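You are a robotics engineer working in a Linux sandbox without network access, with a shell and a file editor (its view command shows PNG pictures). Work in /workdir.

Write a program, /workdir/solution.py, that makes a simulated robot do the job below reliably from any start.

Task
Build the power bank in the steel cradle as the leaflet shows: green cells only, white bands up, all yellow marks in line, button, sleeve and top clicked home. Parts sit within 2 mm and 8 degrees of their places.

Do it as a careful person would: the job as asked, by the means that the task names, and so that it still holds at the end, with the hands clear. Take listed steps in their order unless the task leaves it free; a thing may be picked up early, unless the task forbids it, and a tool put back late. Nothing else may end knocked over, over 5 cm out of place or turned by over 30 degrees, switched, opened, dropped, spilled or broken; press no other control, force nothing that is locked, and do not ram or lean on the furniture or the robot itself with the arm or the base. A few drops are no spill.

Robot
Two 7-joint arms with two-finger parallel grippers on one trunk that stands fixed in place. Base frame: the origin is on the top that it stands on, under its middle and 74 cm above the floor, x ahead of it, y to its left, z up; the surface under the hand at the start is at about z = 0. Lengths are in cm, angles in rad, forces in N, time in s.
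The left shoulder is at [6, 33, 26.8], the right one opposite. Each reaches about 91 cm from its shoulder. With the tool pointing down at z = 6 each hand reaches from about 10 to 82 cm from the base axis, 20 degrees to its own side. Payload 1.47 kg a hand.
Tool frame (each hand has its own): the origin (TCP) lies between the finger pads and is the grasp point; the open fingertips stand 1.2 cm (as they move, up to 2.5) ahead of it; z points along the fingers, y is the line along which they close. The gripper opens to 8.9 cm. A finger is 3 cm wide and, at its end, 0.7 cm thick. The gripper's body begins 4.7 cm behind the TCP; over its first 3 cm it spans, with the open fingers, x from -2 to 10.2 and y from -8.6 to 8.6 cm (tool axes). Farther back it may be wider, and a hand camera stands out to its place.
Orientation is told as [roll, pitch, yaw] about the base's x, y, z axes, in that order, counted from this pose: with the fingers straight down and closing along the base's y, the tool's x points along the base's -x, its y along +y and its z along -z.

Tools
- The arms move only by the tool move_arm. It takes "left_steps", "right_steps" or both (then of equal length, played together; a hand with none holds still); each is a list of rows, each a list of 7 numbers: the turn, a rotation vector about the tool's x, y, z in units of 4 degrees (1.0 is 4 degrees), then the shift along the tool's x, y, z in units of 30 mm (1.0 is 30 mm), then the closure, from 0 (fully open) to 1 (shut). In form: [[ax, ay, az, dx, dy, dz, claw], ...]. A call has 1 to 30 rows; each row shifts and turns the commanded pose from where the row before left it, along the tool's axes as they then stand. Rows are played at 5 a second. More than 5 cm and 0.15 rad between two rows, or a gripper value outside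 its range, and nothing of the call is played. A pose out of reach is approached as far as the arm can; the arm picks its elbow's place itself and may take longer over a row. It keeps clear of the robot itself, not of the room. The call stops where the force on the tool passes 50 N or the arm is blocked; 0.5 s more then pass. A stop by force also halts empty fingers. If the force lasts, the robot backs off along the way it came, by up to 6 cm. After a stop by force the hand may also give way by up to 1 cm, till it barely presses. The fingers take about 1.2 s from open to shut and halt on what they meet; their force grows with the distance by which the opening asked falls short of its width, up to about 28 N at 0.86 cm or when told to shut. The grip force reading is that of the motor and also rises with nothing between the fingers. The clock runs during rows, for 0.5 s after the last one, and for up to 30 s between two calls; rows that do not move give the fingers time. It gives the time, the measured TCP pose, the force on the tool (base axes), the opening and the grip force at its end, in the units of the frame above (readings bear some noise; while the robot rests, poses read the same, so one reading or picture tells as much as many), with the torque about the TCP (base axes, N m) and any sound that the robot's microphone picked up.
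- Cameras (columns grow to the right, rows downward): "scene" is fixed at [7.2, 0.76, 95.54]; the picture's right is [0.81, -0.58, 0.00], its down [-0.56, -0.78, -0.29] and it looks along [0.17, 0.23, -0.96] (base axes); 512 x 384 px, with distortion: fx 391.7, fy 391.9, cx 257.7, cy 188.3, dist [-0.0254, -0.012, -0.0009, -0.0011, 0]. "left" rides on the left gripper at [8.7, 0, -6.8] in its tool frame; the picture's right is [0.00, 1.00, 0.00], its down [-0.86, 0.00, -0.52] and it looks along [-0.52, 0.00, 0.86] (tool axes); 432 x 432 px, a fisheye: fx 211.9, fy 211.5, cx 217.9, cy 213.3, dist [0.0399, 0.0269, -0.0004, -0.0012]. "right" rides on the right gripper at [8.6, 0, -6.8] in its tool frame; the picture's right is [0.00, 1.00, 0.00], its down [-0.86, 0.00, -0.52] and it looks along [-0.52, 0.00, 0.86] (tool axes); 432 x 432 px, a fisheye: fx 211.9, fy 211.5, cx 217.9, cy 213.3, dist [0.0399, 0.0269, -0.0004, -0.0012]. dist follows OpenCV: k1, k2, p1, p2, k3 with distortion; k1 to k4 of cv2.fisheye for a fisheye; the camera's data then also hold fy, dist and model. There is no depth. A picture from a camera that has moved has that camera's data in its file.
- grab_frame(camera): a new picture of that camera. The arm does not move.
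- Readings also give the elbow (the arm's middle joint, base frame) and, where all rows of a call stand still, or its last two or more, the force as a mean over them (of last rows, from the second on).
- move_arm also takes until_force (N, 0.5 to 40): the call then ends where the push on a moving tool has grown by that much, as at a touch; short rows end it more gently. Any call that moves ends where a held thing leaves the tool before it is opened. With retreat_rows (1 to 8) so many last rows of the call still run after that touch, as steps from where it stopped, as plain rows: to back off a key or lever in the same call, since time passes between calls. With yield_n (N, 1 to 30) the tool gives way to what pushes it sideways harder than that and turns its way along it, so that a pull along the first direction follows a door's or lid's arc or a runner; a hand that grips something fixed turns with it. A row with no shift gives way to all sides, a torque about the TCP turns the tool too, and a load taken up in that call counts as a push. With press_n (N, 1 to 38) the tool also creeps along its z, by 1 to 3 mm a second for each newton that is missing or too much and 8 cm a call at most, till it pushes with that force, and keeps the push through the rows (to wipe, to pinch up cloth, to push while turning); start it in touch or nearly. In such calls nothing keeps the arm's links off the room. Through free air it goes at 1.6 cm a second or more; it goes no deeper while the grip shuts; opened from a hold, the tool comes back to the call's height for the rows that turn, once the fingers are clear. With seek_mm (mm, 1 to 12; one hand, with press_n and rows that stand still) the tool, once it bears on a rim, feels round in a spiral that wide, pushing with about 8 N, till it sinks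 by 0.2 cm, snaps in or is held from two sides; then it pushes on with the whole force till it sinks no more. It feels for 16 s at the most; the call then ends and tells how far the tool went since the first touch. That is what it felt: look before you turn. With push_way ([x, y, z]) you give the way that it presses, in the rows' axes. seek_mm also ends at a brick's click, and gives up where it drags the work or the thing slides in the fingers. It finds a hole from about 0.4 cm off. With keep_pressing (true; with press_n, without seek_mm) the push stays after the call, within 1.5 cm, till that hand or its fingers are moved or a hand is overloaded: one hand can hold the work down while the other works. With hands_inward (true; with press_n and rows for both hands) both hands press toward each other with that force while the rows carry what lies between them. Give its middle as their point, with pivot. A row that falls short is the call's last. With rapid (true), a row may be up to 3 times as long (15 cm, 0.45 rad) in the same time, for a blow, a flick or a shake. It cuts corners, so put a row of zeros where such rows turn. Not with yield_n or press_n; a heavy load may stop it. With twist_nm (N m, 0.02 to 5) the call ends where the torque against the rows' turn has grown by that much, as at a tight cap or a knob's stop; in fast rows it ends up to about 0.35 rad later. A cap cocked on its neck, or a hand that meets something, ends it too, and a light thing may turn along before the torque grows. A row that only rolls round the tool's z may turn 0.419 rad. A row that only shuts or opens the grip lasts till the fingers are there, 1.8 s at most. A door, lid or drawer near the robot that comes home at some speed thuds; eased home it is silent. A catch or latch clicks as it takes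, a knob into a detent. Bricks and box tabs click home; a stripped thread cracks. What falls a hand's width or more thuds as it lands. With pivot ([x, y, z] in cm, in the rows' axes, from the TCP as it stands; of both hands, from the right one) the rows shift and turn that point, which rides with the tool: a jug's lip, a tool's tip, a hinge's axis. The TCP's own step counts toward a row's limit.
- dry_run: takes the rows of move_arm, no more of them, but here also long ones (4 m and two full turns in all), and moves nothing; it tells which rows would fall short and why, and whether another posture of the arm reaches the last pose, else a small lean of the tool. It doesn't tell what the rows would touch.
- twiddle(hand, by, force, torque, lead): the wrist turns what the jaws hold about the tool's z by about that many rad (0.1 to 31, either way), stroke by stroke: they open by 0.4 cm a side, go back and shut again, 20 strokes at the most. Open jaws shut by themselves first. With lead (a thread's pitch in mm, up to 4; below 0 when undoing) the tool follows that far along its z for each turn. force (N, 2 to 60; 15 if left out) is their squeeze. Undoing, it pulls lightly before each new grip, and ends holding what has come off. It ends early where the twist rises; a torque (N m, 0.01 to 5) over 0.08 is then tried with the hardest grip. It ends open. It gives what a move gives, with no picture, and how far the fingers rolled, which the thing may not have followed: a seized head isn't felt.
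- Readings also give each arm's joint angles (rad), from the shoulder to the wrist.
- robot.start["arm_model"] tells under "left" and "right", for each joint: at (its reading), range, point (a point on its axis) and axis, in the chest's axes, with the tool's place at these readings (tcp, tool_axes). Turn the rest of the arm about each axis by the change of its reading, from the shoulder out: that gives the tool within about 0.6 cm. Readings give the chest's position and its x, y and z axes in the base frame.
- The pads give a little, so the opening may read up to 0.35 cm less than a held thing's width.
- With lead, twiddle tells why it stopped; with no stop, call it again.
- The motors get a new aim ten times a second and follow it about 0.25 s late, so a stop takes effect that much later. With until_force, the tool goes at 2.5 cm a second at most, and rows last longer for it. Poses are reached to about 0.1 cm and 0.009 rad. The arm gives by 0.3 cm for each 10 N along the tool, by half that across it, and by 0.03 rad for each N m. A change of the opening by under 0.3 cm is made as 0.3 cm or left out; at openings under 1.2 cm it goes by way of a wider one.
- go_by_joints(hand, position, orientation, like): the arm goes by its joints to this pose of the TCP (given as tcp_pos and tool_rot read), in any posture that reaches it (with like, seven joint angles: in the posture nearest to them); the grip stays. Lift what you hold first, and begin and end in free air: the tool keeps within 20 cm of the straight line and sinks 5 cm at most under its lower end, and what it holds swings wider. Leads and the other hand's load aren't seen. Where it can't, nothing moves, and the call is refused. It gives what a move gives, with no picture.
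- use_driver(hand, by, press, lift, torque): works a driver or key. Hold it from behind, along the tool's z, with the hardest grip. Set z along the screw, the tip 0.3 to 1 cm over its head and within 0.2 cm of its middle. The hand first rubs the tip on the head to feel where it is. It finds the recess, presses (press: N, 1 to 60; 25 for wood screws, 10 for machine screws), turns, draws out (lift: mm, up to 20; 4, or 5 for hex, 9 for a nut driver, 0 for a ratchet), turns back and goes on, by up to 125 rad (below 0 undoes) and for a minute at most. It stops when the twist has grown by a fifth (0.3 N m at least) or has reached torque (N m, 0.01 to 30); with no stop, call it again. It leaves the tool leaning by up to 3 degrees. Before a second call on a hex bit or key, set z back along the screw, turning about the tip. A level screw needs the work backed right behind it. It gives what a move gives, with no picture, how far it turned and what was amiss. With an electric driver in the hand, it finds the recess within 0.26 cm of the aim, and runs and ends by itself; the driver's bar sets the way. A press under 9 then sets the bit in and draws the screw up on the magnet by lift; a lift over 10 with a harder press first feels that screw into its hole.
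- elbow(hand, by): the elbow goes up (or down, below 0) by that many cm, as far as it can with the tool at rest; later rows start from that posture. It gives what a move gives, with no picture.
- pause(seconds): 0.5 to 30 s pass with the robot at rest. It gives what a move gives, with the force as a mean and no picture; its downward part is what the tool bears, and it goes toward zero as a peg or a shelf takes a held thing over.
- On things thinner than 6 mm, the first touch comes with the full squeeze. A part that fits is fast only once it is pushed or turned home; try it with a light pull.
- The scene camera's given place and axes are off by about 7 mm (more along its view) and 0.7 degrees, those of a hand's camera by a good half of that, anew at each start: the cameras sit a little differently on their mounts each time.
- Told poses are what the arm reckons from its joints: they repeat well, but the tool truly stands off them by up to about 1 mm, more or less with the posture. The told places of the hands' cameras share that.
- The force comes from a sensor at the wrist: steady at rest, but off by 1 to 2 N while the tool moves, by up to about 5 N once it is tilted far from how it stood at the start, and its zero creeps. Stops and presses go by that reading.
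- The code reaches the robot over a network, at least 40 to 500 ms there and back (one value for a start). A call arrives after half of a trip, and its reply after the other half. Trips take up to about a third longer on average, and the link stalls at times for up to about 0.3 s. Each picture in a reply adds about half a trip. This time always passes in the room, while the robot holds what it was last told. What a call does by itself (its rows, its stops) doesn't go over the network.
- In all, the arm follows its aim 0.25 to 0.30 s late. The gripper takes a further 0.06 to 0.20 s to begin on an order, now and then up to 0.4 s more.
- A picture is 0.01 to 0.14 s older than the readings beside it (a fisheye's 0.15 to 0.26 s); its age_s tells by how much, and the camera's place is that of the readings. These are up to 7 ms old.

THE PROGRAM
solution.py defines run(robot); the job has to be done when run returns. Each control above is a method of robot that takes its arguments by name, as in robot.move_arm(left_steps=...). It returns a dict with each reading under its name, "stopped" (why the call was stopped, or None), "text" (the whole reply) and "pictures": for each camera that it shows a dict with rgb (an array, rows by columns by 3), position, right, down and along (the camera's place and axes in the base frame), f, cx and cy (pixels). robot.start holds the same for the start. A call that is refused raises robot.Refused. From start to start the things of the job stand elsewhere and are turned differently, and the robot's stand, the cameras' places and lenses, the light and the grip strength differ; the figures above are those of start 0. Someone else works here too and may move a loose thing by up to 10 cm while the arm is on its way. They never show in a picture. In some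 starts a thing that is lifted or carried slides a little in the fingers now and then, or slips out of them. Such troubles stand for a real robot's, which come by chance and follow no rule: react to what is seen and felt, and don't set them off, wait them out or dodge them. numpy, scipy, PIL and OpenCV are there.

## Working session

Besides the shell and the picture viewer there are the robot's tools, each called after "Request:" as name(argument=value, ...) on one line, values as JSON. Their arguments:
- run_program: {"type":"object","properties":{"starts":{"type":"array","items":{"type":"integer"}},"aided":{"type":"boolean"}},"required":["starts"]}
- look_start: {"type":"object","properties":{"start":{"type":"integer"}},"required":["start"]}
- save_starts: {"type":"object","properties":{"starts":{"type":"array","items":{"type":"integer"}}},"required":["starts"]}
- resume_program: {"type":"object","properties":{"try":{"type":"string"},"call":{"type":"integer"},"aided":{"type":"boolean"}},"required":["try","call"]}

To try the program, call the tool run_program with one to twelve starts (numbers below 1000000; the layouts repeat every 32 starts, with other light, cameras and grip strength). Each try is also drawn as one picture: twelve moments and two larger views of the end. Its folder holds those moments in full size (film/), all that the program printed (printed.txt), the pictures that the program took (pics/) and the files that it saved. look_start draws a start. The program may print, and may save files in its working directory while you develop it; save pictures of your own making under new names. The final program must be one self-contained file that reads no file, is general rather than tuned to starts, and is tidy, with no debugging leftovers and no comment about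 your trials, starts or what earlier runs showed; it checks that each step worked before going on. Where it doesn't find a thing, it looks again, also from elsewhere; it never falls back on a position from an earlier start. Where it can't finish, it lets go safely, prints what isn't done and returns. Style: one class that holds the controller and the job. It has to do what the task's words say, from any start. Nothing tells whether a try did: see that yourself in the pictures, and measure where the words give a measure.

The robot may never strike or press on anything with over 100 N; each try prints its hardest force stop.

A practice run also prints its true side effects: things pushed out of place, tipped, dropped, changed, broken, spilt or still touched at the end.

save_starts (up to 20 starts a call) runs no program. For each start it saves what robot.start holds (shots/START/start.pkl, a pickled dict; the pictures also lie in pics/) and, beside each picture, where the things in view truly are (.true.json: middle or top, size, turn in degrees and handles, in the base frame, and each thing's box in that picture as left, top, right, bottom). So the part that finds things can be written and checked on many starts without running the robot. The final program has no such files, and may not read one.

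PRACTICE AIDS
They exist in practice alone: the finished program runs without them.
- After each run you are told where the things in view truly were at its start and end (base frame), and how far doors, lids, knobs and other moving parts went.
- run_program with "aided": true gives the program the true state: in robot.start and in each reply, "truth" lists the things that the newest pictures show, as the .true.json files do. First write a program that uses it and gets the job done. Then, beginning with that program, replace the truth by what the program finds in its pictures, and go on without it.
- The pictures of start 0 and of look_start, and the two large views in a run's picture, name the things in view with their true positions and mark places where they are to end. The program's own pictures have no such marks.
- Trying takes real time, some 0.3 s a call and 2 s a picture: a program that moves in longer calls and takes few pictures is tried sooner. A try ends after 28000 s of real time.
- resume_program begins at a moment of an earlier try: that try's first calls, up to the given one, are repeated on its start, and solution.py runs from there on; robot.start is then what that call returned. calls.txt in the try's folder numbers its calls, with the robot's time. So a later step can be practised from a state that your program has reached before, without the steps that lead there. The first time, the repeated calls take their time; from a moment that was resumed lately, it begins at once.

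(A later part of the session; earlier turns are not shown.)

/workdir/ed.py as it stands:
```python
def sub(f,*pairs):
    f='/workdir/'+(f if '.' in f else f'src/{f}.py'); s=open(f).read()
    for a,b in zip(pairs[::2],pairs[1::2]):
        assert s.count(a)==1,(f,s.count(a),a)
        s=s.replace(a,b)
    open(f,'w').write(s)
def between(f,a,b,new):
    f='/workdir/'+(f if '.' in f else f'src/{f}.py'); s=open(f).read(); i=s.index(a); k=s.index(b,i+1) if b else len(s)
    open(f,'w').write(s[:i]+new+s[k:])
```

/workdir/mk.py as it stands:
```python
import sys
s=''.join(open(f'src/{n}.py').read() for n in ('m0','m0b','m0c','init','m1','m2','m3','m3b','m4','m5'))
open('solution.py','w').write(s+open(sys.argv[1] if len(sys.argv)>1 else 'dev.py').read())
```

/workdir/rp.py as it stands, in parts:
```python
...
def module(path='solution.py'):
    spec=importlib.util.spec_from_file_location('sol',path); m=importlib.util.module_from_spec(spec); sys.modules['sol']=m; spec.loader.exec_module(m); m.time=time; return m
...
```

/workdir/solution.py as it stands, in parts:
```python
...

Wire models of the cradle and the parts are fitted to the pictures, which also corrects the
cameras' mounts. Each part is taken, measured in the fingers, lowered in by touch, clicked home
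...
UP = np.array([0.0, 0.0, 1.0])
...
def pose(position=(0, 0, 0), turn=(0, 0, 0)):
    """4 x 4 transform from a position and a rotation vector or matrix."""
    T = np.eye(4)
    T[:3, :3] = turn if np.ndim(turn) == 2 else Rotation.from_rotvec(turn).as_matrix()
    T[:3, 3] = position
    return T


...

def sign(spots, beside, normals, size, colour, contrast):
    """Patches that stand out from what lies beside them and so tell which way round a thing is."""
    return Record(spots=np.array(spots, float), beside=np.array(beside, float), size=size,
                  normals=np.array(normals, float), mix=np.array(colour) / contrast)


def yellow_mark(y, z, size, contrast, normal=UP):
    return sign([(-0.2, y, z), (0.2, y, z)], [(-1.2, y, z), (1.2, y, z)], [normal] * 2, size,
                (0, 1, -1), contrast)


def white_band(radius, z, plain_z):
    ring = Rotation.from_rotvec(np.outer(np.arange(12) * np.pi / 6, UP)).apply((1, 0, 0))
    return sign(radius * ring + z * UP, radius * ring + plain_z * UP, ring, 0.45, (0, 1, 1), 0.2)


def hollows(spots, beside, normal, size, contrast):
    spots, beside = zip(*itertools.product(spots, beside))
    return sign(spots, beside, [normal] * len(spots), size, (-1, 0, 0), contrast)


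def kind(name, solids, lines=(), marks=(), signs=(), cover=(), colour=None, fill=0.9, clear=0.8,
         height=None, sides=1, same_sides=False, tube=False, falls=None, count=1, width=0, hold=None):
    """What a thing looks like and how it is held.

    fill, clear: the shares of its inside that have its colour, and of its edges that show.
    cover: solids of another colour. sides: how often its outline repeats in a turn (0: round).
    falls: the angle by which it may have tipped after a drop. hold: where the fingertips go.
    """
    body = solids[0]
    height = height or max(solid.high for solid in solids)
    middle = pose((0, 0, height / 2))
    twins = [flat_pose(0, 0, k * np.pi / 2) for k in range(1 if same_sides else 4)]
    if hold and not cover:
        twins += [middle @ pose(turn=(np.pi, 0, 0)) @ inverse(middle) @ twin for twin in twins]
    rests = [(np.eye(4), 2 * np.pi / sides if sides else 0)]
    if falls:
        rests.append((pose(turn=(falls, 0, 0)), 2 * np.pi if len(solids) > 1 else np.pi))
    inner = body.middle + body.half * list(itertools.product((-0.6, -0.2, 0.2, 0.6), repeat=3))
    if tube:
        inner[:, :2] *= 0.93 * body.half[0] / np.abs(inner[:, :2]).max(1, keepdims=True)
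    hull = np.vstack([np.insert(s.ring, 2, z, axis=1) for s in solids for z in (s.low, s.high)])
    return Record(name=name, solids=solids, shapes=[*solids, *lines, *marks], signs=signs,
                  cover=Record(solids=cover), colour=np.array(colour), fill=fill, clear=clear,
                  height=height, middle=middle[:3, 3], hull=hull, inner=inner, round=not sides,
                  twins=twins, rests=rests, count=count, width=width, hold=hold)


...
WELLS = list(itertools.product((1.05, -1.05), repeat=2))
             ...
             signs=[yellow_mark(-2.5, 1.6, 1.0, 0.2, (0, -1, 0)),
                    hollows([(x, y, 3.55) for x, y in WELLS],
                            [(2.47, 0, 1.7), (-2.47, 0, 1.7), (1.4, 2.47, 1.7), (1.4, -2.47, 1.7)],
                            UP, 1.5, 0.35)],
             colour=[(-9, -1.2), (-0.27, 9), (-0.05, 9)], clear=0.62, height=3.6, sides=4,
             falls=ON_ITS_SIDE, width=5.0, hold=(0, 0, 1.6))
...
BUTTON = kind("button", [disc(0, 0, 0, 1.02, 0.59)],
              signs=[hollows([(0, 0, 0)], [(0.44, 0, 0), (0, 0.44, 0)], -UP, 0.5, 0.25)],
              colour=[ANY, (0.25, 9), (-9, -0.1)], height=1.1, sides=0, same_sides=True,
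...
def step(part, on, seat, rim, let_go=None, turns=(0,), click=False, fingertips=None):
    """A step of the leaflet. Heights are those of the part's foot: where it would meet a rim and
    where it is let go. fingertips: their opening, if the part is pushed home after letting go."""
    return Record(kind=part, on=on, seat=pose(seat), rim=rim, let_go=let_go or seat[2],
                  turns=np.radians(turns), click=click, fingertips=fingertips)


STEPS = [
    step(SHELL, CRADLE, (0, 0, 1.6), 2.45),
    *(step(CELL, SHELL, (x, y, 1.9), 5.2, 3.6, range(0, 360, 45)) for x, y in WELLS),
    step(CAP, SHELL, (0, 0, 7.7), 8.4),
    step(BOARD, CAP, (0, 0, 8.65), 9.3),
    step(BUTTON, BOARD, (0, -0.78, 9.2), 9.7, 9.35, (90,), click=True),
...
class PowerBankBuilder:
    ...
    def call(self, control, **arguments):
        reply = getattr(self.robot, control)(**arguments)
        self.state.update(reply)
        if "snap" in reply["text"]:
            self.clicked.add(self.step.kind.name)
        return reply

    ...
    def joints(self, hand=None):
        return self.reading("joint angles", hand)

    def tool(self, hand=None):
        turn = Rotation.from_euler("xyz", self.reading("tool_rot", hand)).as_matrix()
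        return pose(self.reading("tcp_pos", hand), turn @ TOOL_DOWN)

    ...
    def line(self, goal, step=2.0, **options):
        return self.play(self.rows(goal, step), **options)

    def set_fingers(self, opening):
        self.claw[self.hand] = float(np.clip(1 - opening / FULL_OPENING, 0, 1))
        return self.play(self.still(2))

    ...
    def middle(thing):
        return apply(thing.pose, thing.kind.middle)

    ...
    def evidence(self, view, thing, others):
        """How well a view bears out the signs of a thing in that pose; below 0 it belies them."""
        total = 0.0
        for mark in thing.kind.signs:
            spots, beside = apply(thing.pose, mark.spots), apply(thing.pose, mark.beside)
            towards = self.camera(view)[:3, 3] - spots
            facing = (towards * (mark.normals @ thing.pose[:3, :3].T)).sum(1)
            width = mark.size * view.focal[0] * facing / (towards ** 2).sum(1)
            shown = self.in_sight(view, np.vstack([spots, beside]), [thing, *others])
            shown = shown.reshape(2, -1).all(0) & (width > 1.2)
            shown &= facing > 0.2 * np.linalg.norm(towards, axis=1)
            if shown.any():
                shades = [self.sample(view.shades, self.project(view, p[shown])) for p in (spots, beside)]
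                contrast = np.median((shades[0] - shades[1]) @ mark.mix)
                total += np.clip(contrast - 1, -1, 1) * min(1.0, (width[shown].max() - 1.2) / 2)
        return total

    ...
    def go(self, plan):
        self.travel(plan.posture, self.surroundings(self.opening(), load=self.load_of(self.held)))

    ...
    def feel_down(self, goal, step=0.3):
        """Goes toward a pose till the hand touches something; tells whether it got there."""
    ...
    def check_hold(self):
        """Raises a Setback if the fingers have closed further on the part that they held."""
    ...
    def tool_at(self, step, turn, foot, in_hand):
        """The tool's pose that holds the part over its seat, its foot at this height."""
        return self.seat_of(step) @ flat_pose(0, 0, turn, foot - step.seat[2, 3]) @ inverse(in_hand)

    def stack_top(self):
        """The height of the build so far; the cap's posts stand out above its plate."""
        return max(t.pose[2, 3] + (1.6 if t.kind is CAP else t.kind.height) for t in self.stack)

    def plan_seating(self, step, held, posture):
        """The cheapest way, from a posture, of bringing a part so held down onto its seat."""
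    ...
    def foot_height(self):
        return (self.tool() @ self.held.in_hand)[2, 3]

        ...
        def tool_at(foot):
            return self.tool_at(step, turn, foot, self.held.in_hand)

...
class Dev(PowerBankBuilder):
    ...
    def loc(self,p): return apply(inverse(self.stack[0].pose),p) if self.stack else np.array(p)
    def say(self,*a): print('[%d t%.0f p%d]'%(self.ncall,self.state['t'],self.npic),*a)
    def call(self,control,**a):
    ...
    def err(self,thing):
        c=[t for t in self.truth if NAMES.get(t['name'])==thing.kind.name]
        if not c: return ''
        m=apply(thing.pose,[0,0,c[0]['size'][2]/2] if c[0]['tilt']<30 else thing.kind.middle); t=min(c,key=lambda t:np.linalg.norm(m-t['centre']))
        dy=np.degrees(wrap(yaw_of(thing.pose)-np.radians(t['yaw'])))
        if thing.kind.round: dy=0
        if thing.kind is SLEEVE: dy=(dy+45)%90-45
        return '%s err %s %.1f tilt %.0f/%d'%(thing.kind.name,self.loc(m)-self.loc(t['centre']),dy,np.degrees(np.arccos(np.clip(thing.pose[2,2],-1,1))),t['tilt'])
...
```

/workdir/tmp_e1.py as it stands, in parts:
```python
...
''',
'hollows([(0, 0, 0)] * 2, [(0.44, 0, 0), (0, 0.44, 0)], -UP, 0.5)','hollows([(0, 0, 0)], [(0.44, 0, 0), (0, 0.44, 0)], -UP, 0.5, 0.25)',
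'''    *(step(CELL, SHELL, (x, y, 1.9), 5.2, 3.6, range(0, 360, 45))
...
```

```bash
cd /workdir; cat > tmp_e3.py <<'E'
from ed import *
between('m0c','def sign(','def yellow_mark','''def sign(spots, beside, normals, size, colour, contrast, plain=None):
    """Patches that stand out from what lies beside them, or else from a plain shade, and so tell
    which way round a thing is."""
    return Record(spots=np.array(spots, float), beside=np.array(beside or spots, float), size=size,
                  normals=np.array(normals, float), mix=np.array(colour) / contrast, plain=plain)


''')
between('m0c','def hollows(','def kind(','''def hollows(spots, beside, normal, size, contrast, plain=None):
    return sign(spots, beside, [normal] * len(spots), size, (-1, 0, 0), contrast, plain)


''')
sub('m0c','''                    hollows([(x, y, 3.55) for x, y in WELLS],
                            [(2.47, 0, 1.7), (-2.47, 0, 1.7), (1.4, 2.47, 1.7), (1.4, -2.47, 1.7)],
                            UP, 1.5, 0.35)],
''','''                    hollows([(x, y, 3.55) for x, y in WELLS], None, UP, 1.5, 0.4, plain=(-1.5, 0, 0))],
''','hollows([(0, 0, 0)], [(0.44','hollows([(0, 0, 0)] * 2, [(0.44',
'sign(radius * ring + z * UP, radius * ring + plain_z * UP, ring','sign(radius * ring + z * UP, list(radius * ring + plain_z * UP), ring')
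sub('m3','''                contrast = np.median((shades[0] - shades[1]) @ mark.mix)
''','''                contrast = np.median((shades[0] - (mark.plain or shades[1])) @ mark.mix)
''')
E
python3 tmp_e3.py; python3 mk.py; awk 'length>110{print FILENAME": "FNR}' src/*.py
cat > t_drop.py <<'E'

class Done(Exception): pass
class Drop(Dev):
    """drops parts over the build; the program itself has to recover"""
    def __init__(s,robot):
        super().__init__(robot); s.n={}
        s.rng=np.random.default_rng(int(robot.start['pictures']['left']['rgb'].sum()))
        s.ks=set(s.rng.choice([0,0,1,3,4,5,5,6,6,7,8,8,9,9],3,replace=False).tolist()); s.say('SABOTAGE',s.ks)
    def install(s,step):
        k=[x is step for x in STEPS].index(True); s.n[k]=s.n.get(k,0)+1
        if k not in s.ks or s.n[k]>1: return super().install(step)
        plan=s.plan_seating(step,s.held,s.joints()); came=s.tool()[:3,3]; s.go(plan)
        s.feel_down(s.tool_at(step,plan.turn,plan.hover,s.held.in_hand))
        way=(came-s.tool()[:3,3])*(1,1,0); way/=np.linalg.norm(way)
        r=s.rng.choice([0,s.rng.uniform(.2,1.2),s.rng.uniform(1.2,4)],p=[.35,.45,.2])
        low=s.rng.uniform(0,plan.hover-max(step.rim,s.stack_top())-.4)*(r<1.2)
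        s.line(pose(r*way-low*UP)@s.tool()); s.check_hold(); s.say('DROP',step.kind.name,'r %.1f'%r,'foot %.1f'%s.foot_height())
        s.set_fingers(s.held.width+1.4); s.call('pause',seconds=1.0); s.line(pose(3*UP)@s.tool())
        real=s.opening; s.opening=lambda hand=None:0.0
        try: s.check_hold()
        finally: del s.opening
    def locate(s,step):
        t=super().locate(step)
        if s.shaken or t.perched: s.say('LOCATED',s.err(t),s.loc(s.middle(t)),'perched',t.perched)
        return t
Dev=Drop
E
cat t_drop.py >> solution.py; cp solution.py runs/030_sol.py; python3 -c "
import rp; m=rp.module(); print('ok')"
```

```text
src/m3b.py: 46
src/m3b.py: 52
ok
```

Request:
run_program(starts=[3011,3062,3047,4001,4002,4006,4012,4018,4025], aided=true)

```text
start 3011: the program ran to its end; ended at 1106 s after 596 calls; force stops 0; side effects: none; picture: runs/030_start3011/film.png
truly, at the start (base frame, cm): black cell shell middle [38.3, 43.2, 1.8], turned -5.0 degrees; green cell middle [61.0, 42.4, 3.3], turned 169.0 degrees; green cell middle [43.9, 27.1, 3.3], turned 71.0 degrees; green cell middle [43.0, 51.8, 3.3], turned 87.0 degrees; green cell middle [67.7, 30.2, 3.3], turned -140.0 degrees; white contact cap middle [72.3, 36.5, 0.8], turned -30.0 degrees; blue charge board middle [47.3, 46.2, 0.8], turned -57.0 degrees; orange button middle [55.5, 50.3, 0.6], turned -104.0 degrees; teal sleeve middle [42.8, 35.1, 2.7], turned -112.0 degrees; black top cap middle [53.2, 20.4, 0.6], turned 119.0 degrees; wiring chart middle [38.9, -27.6, 14.0], turned -135.0 degrees; bench supply middle [27.6, -16.3, 4.0], turned -135.0 degrees; phone tester middle [18.1, -25.9, 4.7], turned -135.0 degrees; bench meter middle [37.2,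 -6.8, 4.0], turned -135.0 degrees; red test plug middle [17.5, -9.6, 0.6], turned -135.0 degrees; blue test plug middle [20.9, -6.2, 0.6], turned -135.0 degrees
truly, at the end (base frame, cm): black cell shell middle [56.3, 31.4, 3.4], turned -135.0 degrees; blue charge board middle [56.3, 31.5, 9.4], turned -136.0 degrees; orange button middle [55.8, 32.0, 9.8], turned -120.0 degrees; teal sleeve middle [56.3, 31.4, 6.9], turned 45.0 degrees; black top cap middle [56.3, 31.4, 9.7], turned -136.0 degrees; wiring chart middle [38.9, -27.6, 14.0], turned -135.0 degrees; bench supply middle [27.6, -16.3, 4.0], turned -135.0 degrees
stack 11 setbacks 3

start 3062: the program ran to its end; ended at 806 s after 436 calls; force stops 0; side effects: none; picture: runs/030_start3062/film.png
truly, at the start (base frame, cm): black cell shell middle [60.5, 53.2, 1.8], turned -12.0 degrees; green cell middle [44.4, 28.3, 3.3], turned -131.0 degrees; green cell middle [38.8, 47.4, 3.3], turned 116.0 degrees; green cell middle [69.7, 30.7, 3.3], turned 64.0 degrees; green cell middle [52.7, 19.4, 3.3], turned -150.0 degrees; white contact cap middle [66.6, 44.7, 0.8], turned 47.0 degrees; blue charge board middle [39.4, 33.8, 0.8], turned 148.0 degrees; orange button middle [54.8, 40.9, 0.6], turned -115.0 degrees; teal sleeve middle [63.9, 25.2, 2.7], turned 55.0 degrees; black top cap middle [45.3, 49.6, 0.6], turned -156.0 degrees; wiring chart middle [38.9, -27.6, 14.0], turned -135.0 degrees; phone tester middle [18.1, -25.9, 4.7], turned -135.0 degrees; bench supply middle [27.6, -16.3, 4.0], turned -135.0 degrees; bench meter middle [37.2, -6.8, 4.0], turned -135.0 degrees; steel cradle middle [56.3, 31.4, 1.2], turned -135.0 degrees; red test plug middle [17.5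, -9.6, 0.6], turned -135.0 degrees
truly, at the end (base frame, cm): black cell shell middle [56.2, 31.4, 3.4], turned -135.0 degrees; blue charge board middle [56.1, 31.4, 9.4], turned -135.0 degrees; orange button middle [55.6, 31.9, 9.8], turned -129.0 degrees; teal sleeve middle [56.2, 31.4, 6.9], turned 45.0 degrees; black top cap middle [56.2, 31.4, 9.7], turned -135.0 degrees; wiring chart middle [38.9, -27.6, 14.0], turned -135.0 degrees; bench supply middle [27.6, -16.3, 4.0], turned -135.0 degrees
stack 11 setbacks 2

start 3047: the program ran to its end; ended at 902 s after 461 calls; force stops 0; side effects: none; picture: runs/030_start3047/film.png
truly, at the start (base frame, cm): black cell shell middle [40.2, 53.8, 1.8], turned 77.0 degrees; green cell middle [45.6, 38.2, 3.3], turned -34.0 degrees; green cell middle [47.3, 19.9, 3.3], turned -54.0 degrees; green cell middle [31.9, 33.1, 3.3], turned 147.0 degrees; green cell middle [70.5, 31.0, 3.3], turned 63.0 degrees; white contact cap middle [58.2, 50.6, 0.8], turned 90.0 degrees; blue charge board middle [47.0, 44.7, 0.8], turned -145.0 degrees; orange button middle [67.7, 34.0, 0.6], turned -80.0 degrees; teal sleeve middle [65.2, 41.5, 2.7], turned -139.0 degrees; black top cap middle [41.9, 32.5, 0.6], turned -156.0 degrees; wiring chart middle [38.9, -27.6, 14.0], turned -135.0 degrees; phone tester middle [18.1, -25.9, 4.7], turned -135.0 degrees; bench supply middle [27.6, -16.3, 4.0], turned -135.0 degrees; bench meter middle [37.2, -6.8, 4.0], turned -135.0 degrees; steel cradle middle [56.3, 31.4, 1.2], turned -135.0 degrees; wooden cell stand middle [41.1, 21.1, 1.1], turned -135.0 degrees
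truly, at the end (base frame, cm): black cell shell middle [56.3, 31.4, 3.4], turned -135.0 degrees; blue charge board middle [56.2, 31.4, 9.4], turned -135.0 degrees; orange button middle [55.6, 32.0, 9.8], turned -95.0 degrees; teal sleeve middle [56.3, 31.4, 6.9], turned -135.0 degrees; black top cap middle [56.3, 31.4, 9.7], turned -135.0 degrees; wiring chart middle [38.9, -27.6, 14.0], turned -135.0 degrees; bench supply middle [27.6, -16.3, 4.0], turned -135.0 degrees
stack 11 setbacks 4

start 4001: the program ran to its end; ended at 1615 s after 797 calls; force stops 0; side effects: none; picture: runs/030_start4001/film.png
truly, at the start (base frame, cm): black cell shell middle [41.9, 46.0, 1.8], turned 92.0 degrees; green cell middle [49.8, 26.6, 3.3], turned 129.0 degrees; green cell middle [54.4, 44.5, 3.3], turned 40.0 degrees; green cell middle [48.1, 40.2, 3.3], turned 129.0 degrees; green cell middle [58.0, 21.0, 3.3], turned -137.0 degrees; white contact cap middle [68.9, 27.9, 0.8], turned -46.0 degrees; blue charge board middle [39.1, 32.9, 0.8], turned -72.0 degrees; orange button middle [49.3, 44.6, 0.6], turned -9.0 degrees; teal sleeve middle [56.7, 51.6, 2.7], turned 134.0 degrees; black top cap middle [71.0, 42.9, 0.6], turned 111.0 degrees; wiring chart middle [38.9, -27.6, 14.0], turned -135.0 degrees; phone tester middle [18.1, -25.9, 4.7], turned -135.0 degrees; bench supply middle [27.6, -16.3, 4.0], turned -135.0 degrees; steel cradle middle [56.3, 31.4, 1.2], turned -135.0 degrees; wooden cell stand middle [41.1, 21.1, 1.1], turned -135.0 degrees; rusty cell middle [44.1, 18.1, 3.8], turned -135.0 degrees
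truly, at the end (base frame, cm): black cell shell middle [56.2, 31.4, 3.4], turned -135.0 degrees; blue charge board middle [56.2, 31.4, 9.4], turned -135.0 degrees; orange button middle [55.6, 32.0, 9.8], turned -25.0 degrees; teal sleeve middle [56.2, 31.4, 6.9], turned 135.0 degrees; black top cap middle [56.2, 31.4, 9.7], turned -135.0 degrees; wiring chart middle [38.9, -27.6, 14.0], turned -135.0 degrees; bench supply middle [27.6, -16.3, 4.0], turned -135.0 degrees
stack 11 setbacks 8

start 4002: the program ran to its end; ended at 3483 s after 1319 calls; force stops 0; side effects: none; picture: runs/030_start4002/film.png
truly, at the start (base frame, cm): black cell shell middle [15.5, 22.7, 1.8], turned 28.0 degrees; green cell middle [35.7, 35.5, 3.3], turned 7.0 degrees; green cell middle [25.0, 43.7, 3.3], turned 0.0 degrees; green cell middle [42.3, 43.8, 3.3], turned 121.0 degrees; green cell middle [23.2, 18.4, 3.3], turned -70.0 degrees; white contact cap middle [32.6, 16.2, 0.8], turned -173.0 degrees; blue charge board middle [32.1, 47.0, 0.8], turned 44.0 degrees; orange button middle [38.7, 43.1, 0.6], turned -84.0 degrees; teal sleeve middle [22.4, 34.8, 2.7], turned -107.0 degrees; black top cap middle [3.3, 12.5, 0.6], turned -59.0 degrees; bench meter middle [46.1, -13.5, 4.0], turned -90.0 degrees; rusty cell middle [33.4, 9.0, 3.8], turned -90.0 degrees; yellow test plug middle [34.1, 2.6, 0.6], turned -90.0 degrees; yellow test plug middle [34.1, -8.6, 0.6], turned -90.0 degrees; steel cradle middle [32.6, 27.0, 1.2], turned -90.0 degrees; power bank leaflet middle [57.5, 27.0, 13.3], turned -90.0 degrees
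truly, at the end (base frame, cm): black cell shell middle [32.6, 26.9, 3.4], turned -90.0 degrees; blue charge board middle [32.6, 27.0, 9.4], turned -90.0 degrees; teal sleeve middle [32.6, 26.9, 6.9], turned 0.0 degrees; black top cap middle [32.6, 26.9, 9.7], turned -90.0 degrees
stack 11 setbacks 11

start 4006: the program ran to its end; ended at 1378 s after 715 calls; force stops 0; side effects: none; picture: runs/030_start4006/film.png
truly, at the start (base frame, cm): black cell shell middle [36.6, 59.4, 1.8], turned -22.0 degrees; green cell middle [39.7, 38.7, 3.3], turned 134.0 degrees; green cell middle [25.5, 20.1, 3.3], turned 113.0 degrees; green cell middle [42.3, 50.5, 3.3], turned -77.0 degrees; green cell middle [41.1, 19.6, 3.3], turned 54.0 degrees; white contact cap middle [20.5, 59.1, 0.8], turned 169.0 degrees; blue charge board middle [12.7, 52.3, 0.8], turned 99.0 degrees; orange button middle [20.1, 35.0, 0.6], turned -10.0 degrees; teal sleeve middle [25.7, 69.8, 2.7], turned -103.0 degrees; black top cap middle [18.2, 44.0, 0.6], turned -115.0 degrees; bench meter middle [46.1, 6.5, 4.0], turned -90.0 degrees; bench supply middle [46.1, -7.0, 4.0], turned -90.0 degrees; wiring chart middle [62.0, -7.0, 14.0], turned -90.0 degrees; blue test plug middle [34.1, 6.6, 0.6], turned -90.0 degrees; yellow test plug middle [34.1, 11.4, 0.6], turned -90.0 degrees; blue test plug middle [34.1, -4.6, 0.6], turned -90.0 degrees
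truly, at the end (base frame, cm): black cell shell middle [32.6, 47.0, 3.4], turned -90.0 degrees; blue charge board middle [32.6, 47.0, 9.4], turned -90.0 degrees; orange button middle [31.8, 47.0, 9.8], turned 140.0 degrees; teal sleeve middle [32.6, 47.0, 6.9], turned -90.0 degrees; black top cap middle [32.6, 47.0, 9.7], turned -90.0 degrees
stack 11 setbacks 3

start 4012: the program ran to its end; ended at 3225 s after 1354 calls; force stops 0; side effects: none; picture: runs/030_start4012/film.png
truly, at the start (base frame, cm): black cell shell middle [18.9, 37.6, 1.8], turned 7.0 degrees; green cell middle [23.2, 47.5, 3.3], turned 147.0 degrees; green cell middle [10.8, 56.7, 3.3], turned 115.0 degrees; green cell middle [20.3, 56.6, 3.3], turned 4.0 degrees; green cell middle [51.9, 21.0, 3.3], turned -61.0 degrees; white contact cap middle [42.3, 36.8, 0.8], turned -86.0 degrees; blue charge board middle [27.6, 38.0, 0.8], turned 136.0 degrees; orange button middle [31.2, 19.5, 0.6], turned -167.0 degrees; teal sleeve middle [36.0, 58.5, 2.7], turned 53.0 degrees; black top cap middle [35.9, 37.4, 0.6], turned -90.0 degrees; bench meter middle [46.1, 6.5, 4.0], turned -90.0 degrees; bench supply middle [46.1, -7.0, 4.0], turned -90.0 degrees; wiring chart middle [62.0, -7.0, 14.0], turned -90.0 degrees; blue test plug middle [34.1, 6.6, 0.6], turned -90.0 degrees; yellow test plug middle [34.1, 11.4, 0.6], turned -90.0 degrees; blue test plug middle [34.1, -4.6, 0.6], turned -90.0 degrees
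truly, at the end (base frame, cm): black cell shell middle [32.7, 47.0, 3.4], turned -90.0 degrees; green cell middle [31.6, 48.1, 5.2], turned 47.0 degrees; green cell middle [31.6, 46.0, 5.2], turned 76.0 degrees; green cell middle [33.7, 46.0, 5.2], turned -18.0 degrees; green cell middle [33.7, 48.2, 5.2], turned 15.0 degrees; white contact cap middle [32.6, 45.4, 8.5], turned -94.0 degrees; blue charge board middle [25.2, 58.8, 1.1], turned -60.0 degrees; teal sleeve middle [24.9, 59.4, 2.7], turned 30.0 degrees; black top cap middle [35.9, 37.4, 0.6], turned -90.0 degrees
stack 7 setbacks 12

start 4018: the program ran to its end; ended at 2933 s after 1226 calls; force stops 0; side effects: none; picture: runs/030_start4018/film.png
truly, at the start (base frame, cm): black cell shell middle [8.4, 46.6, 1.8], turned 18.0 degrees; green cell middle [2.0, 23.7, 3.3], turned -129.0 degrees; green cell middle [19.6, 40.9, 3.3], turned -2.0 degrees; green cell middle [42.7, 23.0, 3.3], turned 71.0 degrees; green cell middle [19.6, 7.9, 3.3], turned 109.0 degrees; white contact cap middle [22.6, 35.4, 0.8], turned 118.0 degrees; blue charge board middle [25.1, 50.1, 0.8], turned -23.0 degrees; orange button middle [24.9, 42.2, 0.6], turned 113.0 degrees; teal sleeve middle [21.6, 27.5, 2.7], turned -152.0 degrees; black top cap middle [38.9, 47.1, 0.6], turned 89.0 degrees; bench meter middle [46.1, -3.5, 4.0], turned -90.0 degrees; yellow test plug middle [34.1, 1.4, 0.6], turned -90.0 degrees; blue test plug middle [34.1, -3.4, 0.6], turned -90.0 degrees; bench supply middle [46.1, -17.0, 4.0], turned -90.0 degrees; wiring chart middle [62.0, -17.0, 14.0], turned -90.0 degrees; yellow test plug middle [34.1, 12.6, 0.6], turned -90.0 degrees
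truly, at the end (base frame, cm): black cell shell middle [32.6, 37.0, 3.4], turned -90.0 degrees; blue charge board middle [32.7, 36.9, 9.4], turned -90.0 degrees; orange button middle [31.9, 36.9, 9.8], turned 32.0 degrees; teal sleeve middle [32.6, 37.0, 6.9], turned -180.0 degrees; black top cap middle [32.6, 37.0, 9.7], turned -90.0 degrees; rusty cell middle [33.4, 19.0, 3.8], turned -90.0 degrees; phone tester middle [46.1, -30.5, 4.7], turned -90.0 degrees
stack 11 setbacks 10

start 4025: the program ran to its end; ended at 2201 s after 934 calls; force stops 0; side effects: none; picture: runs/030_start4025/film.png
truly, at the start (base frame, cm): black cell shell middle [30.6, 39.2, 1.8], turned -30.0 degrees; green cell middle [64.0, 22.0, 3.3], turned 76.0 degrees; green cell middle [67.5, 27.2, 3.3], turned 105.0 degrees; green cell middle [38.3, 42.1, 3.3], turned -127.0 degrees; green cell middle [56.8, 15.5, 3.3], turned -73.0 degrees; white contact cap middle [71.1, 34.5, 0.8], turned -103.0 degrees; blue charge board middle [54.2, 53.2, 0.8], turned -69.0 degrees; orange button middle [52.7, 16.9, 0.6], turned -135.0 degrees; teal sleeve middle [68.1, 48.0, 2.7], turned 112.0 degrees; black top cap middle [43.1, 38.0, 0.6], turned -109.0 degrees; wiring chart middle [38.9, -27.6, 14.0], turned -135.0 degrees; bench supply middle [27.6, -16.3, 4.0], turned -135.0 degrees; phone tester middle [18.1, -25.9, 4.7], turned -135.0 degrees; bench meter middle [37.2, -6.8, 4.0], turned -135.0 degrees; red test plug middle [17.5, -9.6, 0.6], turned -135.0 degrees; blue test plug middle [20.9, -6.2, 0.6], turned -135.0 degrees
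truly, at the end (base frame, cm): black cell shell middle [56.2, 31.4, 3.4], turned -135.0 degrees; blue charge board middle [56.3, 31.4, 9.4], turned -137.0 degrees; orange button middle [55.8, 32.0, 9.8], turned -122.0 degrees; teal sleeve middle [56.2, 31.4, 6.9], turned 135.0 degrees; black top cap middle [56.2, 31.4, 9.7], turned -136.0 degrees; wiring chart middle [38.9, -27.6, 14.0], turned -135.0 degrees; bench supply middle [27.6, -16.3, 4.0], turned -135.0 degrees
stack 11 setbacks 8
```

```bash
cd /workdir; for s in 3011 3062 3047 4001 4006 4025; do echo "## $s"; grep -E "SABOTAGE|DROP|LOCATED|Setback|Gave|Error|END|askew" runs/030_start$s/dev.txt | sed 's/array//g; s/ t[0-9]* p/ p/' | cut -c1-150; done
```

```text
## 3011
[0 p0] SABOTAGE {8, 5}
Setback: the cell slipped out of the fingers.
[144 p32]   askew [-1.1   1.12  5.15] None cpu 8
[144 p32]   askew [-1.11 -0.98  5.15] None cpu 7
[144 p32]   askew [ 3.1  -3.21 10.5 ] ('q 0.50', ([ 2.77, -3.21, 10.02]), 'cell err [ 1.7  -2.19  4.81] 0.0 tilt 31/0') cpu 12
[144 p32]   askew [ 0.7  -1.41  8.7 ] None cpu 8
[162 p37] LOCATED cell err [-0.05  0.03 -0.05] 0.0 tilt 0/0 [ -5.06 -23.74   3.24] perched False
[303 p67] DROP cap r 0.0 foot 9.7
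Setback: the cap slipped out of the fingers.
[318 p70]   askew [-0.06 -0.07  8.15] ('q 1.26', ([ 0.12, -0.14,  8.3 ]), 'cap err [ 0.09 -0.04  0.14] -0.2 tilt 0/0') cpu 12
[318 p70]   askew [ 0.1  -0.81  9.9 ] ('q 1.26', ([ 0.12, -0.14,  8.3 ]), 'cap err [ 0.09 -0.04  0.14] -0.2 tilt 0/0') cpu 12
[318 p70]   askew [-4.7  2.8  3.9] ('q 0.41', ([-3.65,  3.21,  3.91]), 'cap err [-3.7   3.62 -4.43] 176.9 tilt 61/0') cpu 12
[318 p70] LOCATED cap err [ 0.09 -0.04  0.14] -0.2 tilt 0/0 [ 0.12 -0.14  8.3 ] perched True
[345 p76] LOCATED cap err [-0.07 -0.03 -0.01] 0.1 tilt 0/0 [-12.64  -1.84   0.45] perched False
[461 p101] DROP sleeve r 1.8 foot 11.8
Setback: the sleeve slipped out of the fingers.
[472 p103] LOCATED sleeve err [-0.09  0.03  0.  ] -0.5 tilt 90/90 [  2.09 -14.01   2.5 ] perched False
[596 p124] END 11 cpu 402 MB 862 mount [-0.05 -0.08  0.07]
## 3062
[0 p0] SABOTAGE {8, 6}
[233 p51] DROP board r 0.0 foot 9.9
Setback: the board slipped out of the fingers.
[248 p54]   askew [-0.02 -0.01  9.4 ] ('q 0.99', ([-0.06, -0.04,  9.37]), 'board err [-0.01 -0.05 -0.13] 0.1 tilt 1/0') cpu 12
[248 p54]   askew [ 0.1 -0.8  9.9] ('q 0.99', ([-0.06, -0.04,  9.37]), 'board err [-0.01 -0.05 -0.13] 0.1 tilt 1/0') cpu 13
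[248 p54]   askew [-3.5 -4.4 11.7] ('q 0.55', ([-3.57, -3.3 , 11.21]), 'board err [-3.53 -3.32  1.71] -167.1 tilt 164/0') cpu 10
[248 p54] LOCATED board err [-0.01 -0.05 -0.13] 0.1 tilt 1/0 [-0.06 -0.04  9.37] perched True
[275 p60] LOCATED board err [-0.1  -0.06 -0.06] 0.3 tilt 0/0 [  5.5  -13.91   0.75] perched False
[366 p79] DROP sleeve r 0.0 foot 11.2
Setback: the sleeve slipped out of the fingers.
[380 p82]   askew [-0.05 -0.09  6.9 ] ('q 1.04', ([-0.11, -0.05,  7.09]), 'sleeve err [-0.14 -0.1   0.09] 0.8 tilt 2/0') cpu 12
[380 p82]   askew [-2.9 -0.8  7.5] ('q 1.04', ([-0.11, -0.05,  7.09]), 'sleeve err [-0.14 -0.1   0.09] 0.8 tilt 2/0') cpu 13
[380 p82] LOCATED sleeve err [-0.14 -0.1   0.09] 0.8 tilt 2/0 [-0.11 -0.05  7.09] perched True
[436 p90] END 11 cpu 255 MB 855 mount [-0.04  0.05  0.6 ]
## 3047
[0 p0] SABOTAGE {8, 1, 6}
Setback: the cell slipped out of the fingers.
[87 p20] DROP cell r 0.0 foot 8.6
Setback: the cell slipped out of the fingers.
[101 p23]   askew [1.03 0.92 5.15] ('q 1.00', ([1.02, 1.05, 5.14]), 'cell err [-0.03 -0.07 -0.07] 0.0 tilt 1/0') cpu 12
[101 p23]   askew [ 1.02 -1.18  5.15] ('q 1.00', ([1.02, 1.04, 5.14]), 'cell err [-0.04 -0.08 -0.07] 0.0 tilt 2/0') cpu 11
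[101 p23]   askew [-1.07  0.93  5.15] ('q 0.94', ([1.1 , 1.4 , 5.19]), 'cell err [ 0.04  0.27 -0.02] 0.0 tilt 6/0') cpu 12
[101 p23]   askew [-1.08 -1.17  5.15] ('q 0.81', ([0.16, 0.91, 5.23]), 'cell err [-0.9  -0.21  0.02] 0.0 tilt 18/0') cpu 13
[101 p23]   askew [0.7 1.  6.3] ('q 1.00', ([1.02, 1.05, 5.14]), 'cell err [-0.03 -0.07 -0.07] 0.0 tilt 1/0') cpu 15
[101 p23] LOCATED cell err [-0.04 -0.08 -0.07] 0.0 tilt 2/0 [1.02 1.04 5.14] perched True
[255 p57] DROP board r 0.0 foot 10.7
Setback: the board slipped out of the fingers.
[269 p60]   askew [ 0.02 -0.03  9.4 ] ('q 1.03', ([-0.15, -0.13,  9.4 ]), 'board err [-0.1  -0.03 -0.11] 0.0 tilt 1/0') cpu 12
[269 p60]   askew [-0.5 -0.8  9.9] ('q 1.03', ([-0.15, -0.13,  9.4 ]), 'board err [-0.1  -0.03 -0.11] 0.0 tilt 1/0') cpu 13
[269 p60] LOCATED board err [-0.1  -0.03 -0.11] 0.0 tilt 1/0 [-0.15 -0.13  9.4 ] perched True
[300 p67] LOCATED board err [-0.07 -0.03 -0.05] 0.0 tilt 0/0 [ -3.19 -14.09   0.75] perched False
[389 p86] DROP sleeve r 0.0 foot 11.7
Setback: the sleeve slipped out of the fingers.
[403 p89]   askew [0.07 0.02 6.9 ] ('q 1.06', ([-0.09, -0.03,  6.95]), 'sleeve err [-0.18 -0.05 -0.06] 0.3 tilt 1/0') cpu 18
[403 p89]   askew [ 2.5 -0.2  8.1] ('q 1.06', ([-0.09, -0.03,  6.95]), 'sleeve err [-0.18 -0.05 -0.06] 0.3 tilt 1/0') cpu 17
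[403 p89]   askew [-2.3 -1.4  8.1] ('q 1.06', ([-0.09, -0.03,  6.95]), 'sleeve err [-0.18 -0.05 -0.06] 0.3 tilt 1/0') cpu 17
[403 p89] LOCATED sleeve err [-0.18 -0.05 -0.06] 0.3 tilt 1/0 [-0.09 -0.03  6.95] perched True
[461 p97] END 11 cpu 345 MB 855 mount [-0.07  0.25 -0.53]
## 4001
[0 p0] SABOTAGE {0, 4, 5}
[31 p7] DROP shell r 2.4 foot 9.0
Setback: the shell slipped out of the fingers.
[45 p10]   askew [0.  0.  3.4] ('q 1.12', ([-0.03, -1.83,  4.11]), 'shell err [-0.08 -0.02  0.11] 0.7 tilt 16/16') cpu 15
[45 p10]   askew [ 0.1 -2.   5.7] ('q 1.12', ([-0.03, -1.83,  4.11]), 'shell err [-0.08 -0.02  0.11] 0.7 tilt 16/16') cpu 17
[45 p10] LOCATED shell err [-0.08 -0.02  0.11] 0.7 tilt 16/16 [-0.03 -1.83  4.11] perched True
[76 p16] LOCATED shell err [-0.05 -0.06 -0.  ] -0.0 tilt 0/0 [  2.85 -20.54   1.8 ] perched False
Setback: the cell slipped out of the fingers.
Setback: the cell slipped out of the fingers.
Setback: the cell is not where it was.
Setback: the cell slipped out of the fingers.
Setback: there is no free spot for the cell.
[467 p102] DROP cell r 2.5 foot 9.9
Setback: the cell slipped out of the fingers.
[478 p104] LOCATED cell err [-0.03  0.01 -0.03] 0.0 tilt 90/90 [ -0.85 -11.21   0.88] perched False
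[569 p123] DROP cap r 0.0 foot 9.6
Setback: the cap slipped out of the fingers.
[584 p126]   askew [-0.01  0.03  8.15] ('q 1.18', ([0.03, 0.04, 8.22]), 'cap err [-0.04  0.07  0.06] 0.3 tilt 1/0') cpu 12
[584 p126]   askew [ 0.1 -0.2  9.9] ('q 1.18', ([0.03, 0.04, 8.22]), 'cap err [-0.04  0.07  0.06] 0.3 tilt 1/0') cpu 15
[584 p126]   askew [ 3.7 -3.2  2.7] None cpu 10
[584 p126] LOCATED cap err [-0.04  0.07  0.06] 0.3 tilt 1/0 [0.03 0.04 8.22] perched True
[611 p132] LOCATED cap err [-0.05 -0.03 -0.  ] -0.3 tilt 0/0 [  2.85 -20.51   0.45] perched False
[797 p167] END 11 cpu 616 MB 858 mount [-0.11  0.28 -0.53]
## 4006
[0 p0] SABOTAGE {9, 3, 5}
[128 p29] DROP cell r 0.5 foot 9.3
Setback: the cell slipped out of the fingers.
[143 p32]   askew [-1.04  1.04  5.15] ('q 0.79', ([-1.43,  1.18,  6.8 ]), 'cell err [-0.7   0.04 -1.41] 0.0 tilt 28/29') cpu 14
[143 p32]   askew [-1.04 -1.06  5.15] ('q 1.14', ([-1.16,  1.18,  7.3 ]), 'cell err [-0.42  0.04 -0.91] 0.0 tilt 152/29') cpu 13
[143 p32]   askew [-1.1  1.   7.5] ('q 1.12', ([-0.68,  1.17,  8.2 ]), 'cell err [ 0.06  0.03 -0.  ] 0.0 tilt 29/29') cpu 12
[143 p32] LOCATED cell err [-0.42  0.04 -0.91] 0.0 tilt 152/29 [-1.16  1.18  7.3 ] perched True
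[171 p37] LOCATED cell err [ 0.09  0.06 -0.05] 0.0 tilt 0/0 [26.94 -7.15  3.25] perched False
[366 p76] DROP cap r 0.3 foot 9.5
Setback: the cap slipped out of the fingers.
[380 p79]   askew [ 0.   -0.04  8.15] ('q 1.20', ([-0.18, -0.31,  8.5 ]), 'cap err [0.02 0.07 0.03] 1.0 tilt 12/12') cpu 16
[380 p79]   askew [ 0.1 -0.8  9.9] ('q 1.20', ([-0.18, -0.31,  8.5 ]), 'cap err [0.02 0.07 0.03] 1.0 tilt 12/12') cpu 16
[380 p79]   askew [1.9 4.  4.5] ('q 0.39', ([0.61, 3.6 , 3.65]), 'cap err [ 0.89  3.71 -5.24] 5.4 tilt 104/12') cpu 14
[380 p79] LOCATED cap err [0.02 0.07 0.03] 1.0 tilt 12/12 [-0.18 -0.31  8.5 ] perched True
[410 p86] LOCATED cap err [ 0.02  0.1  -0.01] 0.9 tilt 0/0 [-13.22   0.63   0.45] perched False
[627 p124] DROP top r 0.9 foot 11.0
Setback: the top slipped out of the fingers.
[642 p127]   askew [ 0.03 -0.06  9.65] ('q 0.98', ([ 0.21, -0.9 , 10.44]), 'top err [0.04 0.06 0.03] -0.3 tilt 8/9') cpu 18
[642 p127]   askew [ 1.3  0.4 11.1] ('q 0.98', ([ 0.21, -0.9 , 10.44]), 'top err [0.04 0.06 0.03] -0.3 tilt 8/9') cpu 15
[642 p127]   askew [-4.1 -0.2  2.7] ('q 0.42', ([-4.04, -0.34,  4.43]), 'top err [-4.21  0.62 -5.98] -93.2 tilt 117/9') cpu 17
[642 p127] LOCATED top err [0.04 0.06 0.03] -0.3 tilt 8/9 [ 0.21 -0.9  10.44] perched True
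[669 p133] LOCATED top err [ 0.04  0.09 -0.06] 0.1 tilt 0/0 [-13.22   0.56   0.55] perched False
[711 p140] END 11 cpu 555 MB 858 mount [ 0.31 -0.05 -1.01]
## 4025
[0 p0] SABOTAGE {8, 6}
[228 p51] DROP board r 3.8 foot 10.8
Setback: the board slipped out of the fingers.
[242 p54]   askew [0.08 0.11 9.4 ] ('q 0.31', ([-1.3 , -1.54, 10.02]), 'board err [6.44 6.67 8.22] -90.1 tilt 116/98') cpu 11
[296 p69] LOCATED board err [-0.12  0.34 -1.06] -71.0 tilt 180/98 [-7.92 -7.86  0.75] perched False
Setback: the board is not where it was.
Setback: the board is not where it was.
Setback: the board is not where it was.
Setback: the board is not where it was.
Setback: the board is not where it was.
Setback: the board is not where it was.
[694 p178]   askew [-0.06  0.01  9.4 ] ('q 0.42', ([ 2.01, -0.08,  8.21]), 'board err [9.8  8.17 6.4 ] 175.2 tilt 146/98') cpu 13
[820 p204] DROP sleeve r 2.1 foot 11.8
Setback: the sleeve slipped out of the fingers.
[834 p207]   askew [ 0.09 -0.    6.9 ] ('q 0.27', ([-0.13, -1.17,  6.85]), 'sleeve err [16.1  19.23  4.14] -16.4 tilt 23/0') cpu 14
[845 p210] LOCATED sleeve err [-0.07  0.08 -0.01] 0.5 tilt 0/0 [-16.29 -20.35   2.7 ] perched False
[934 p225] END 11 cpu 769 MB 859 mount [0.15 0.12 0.19]
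```

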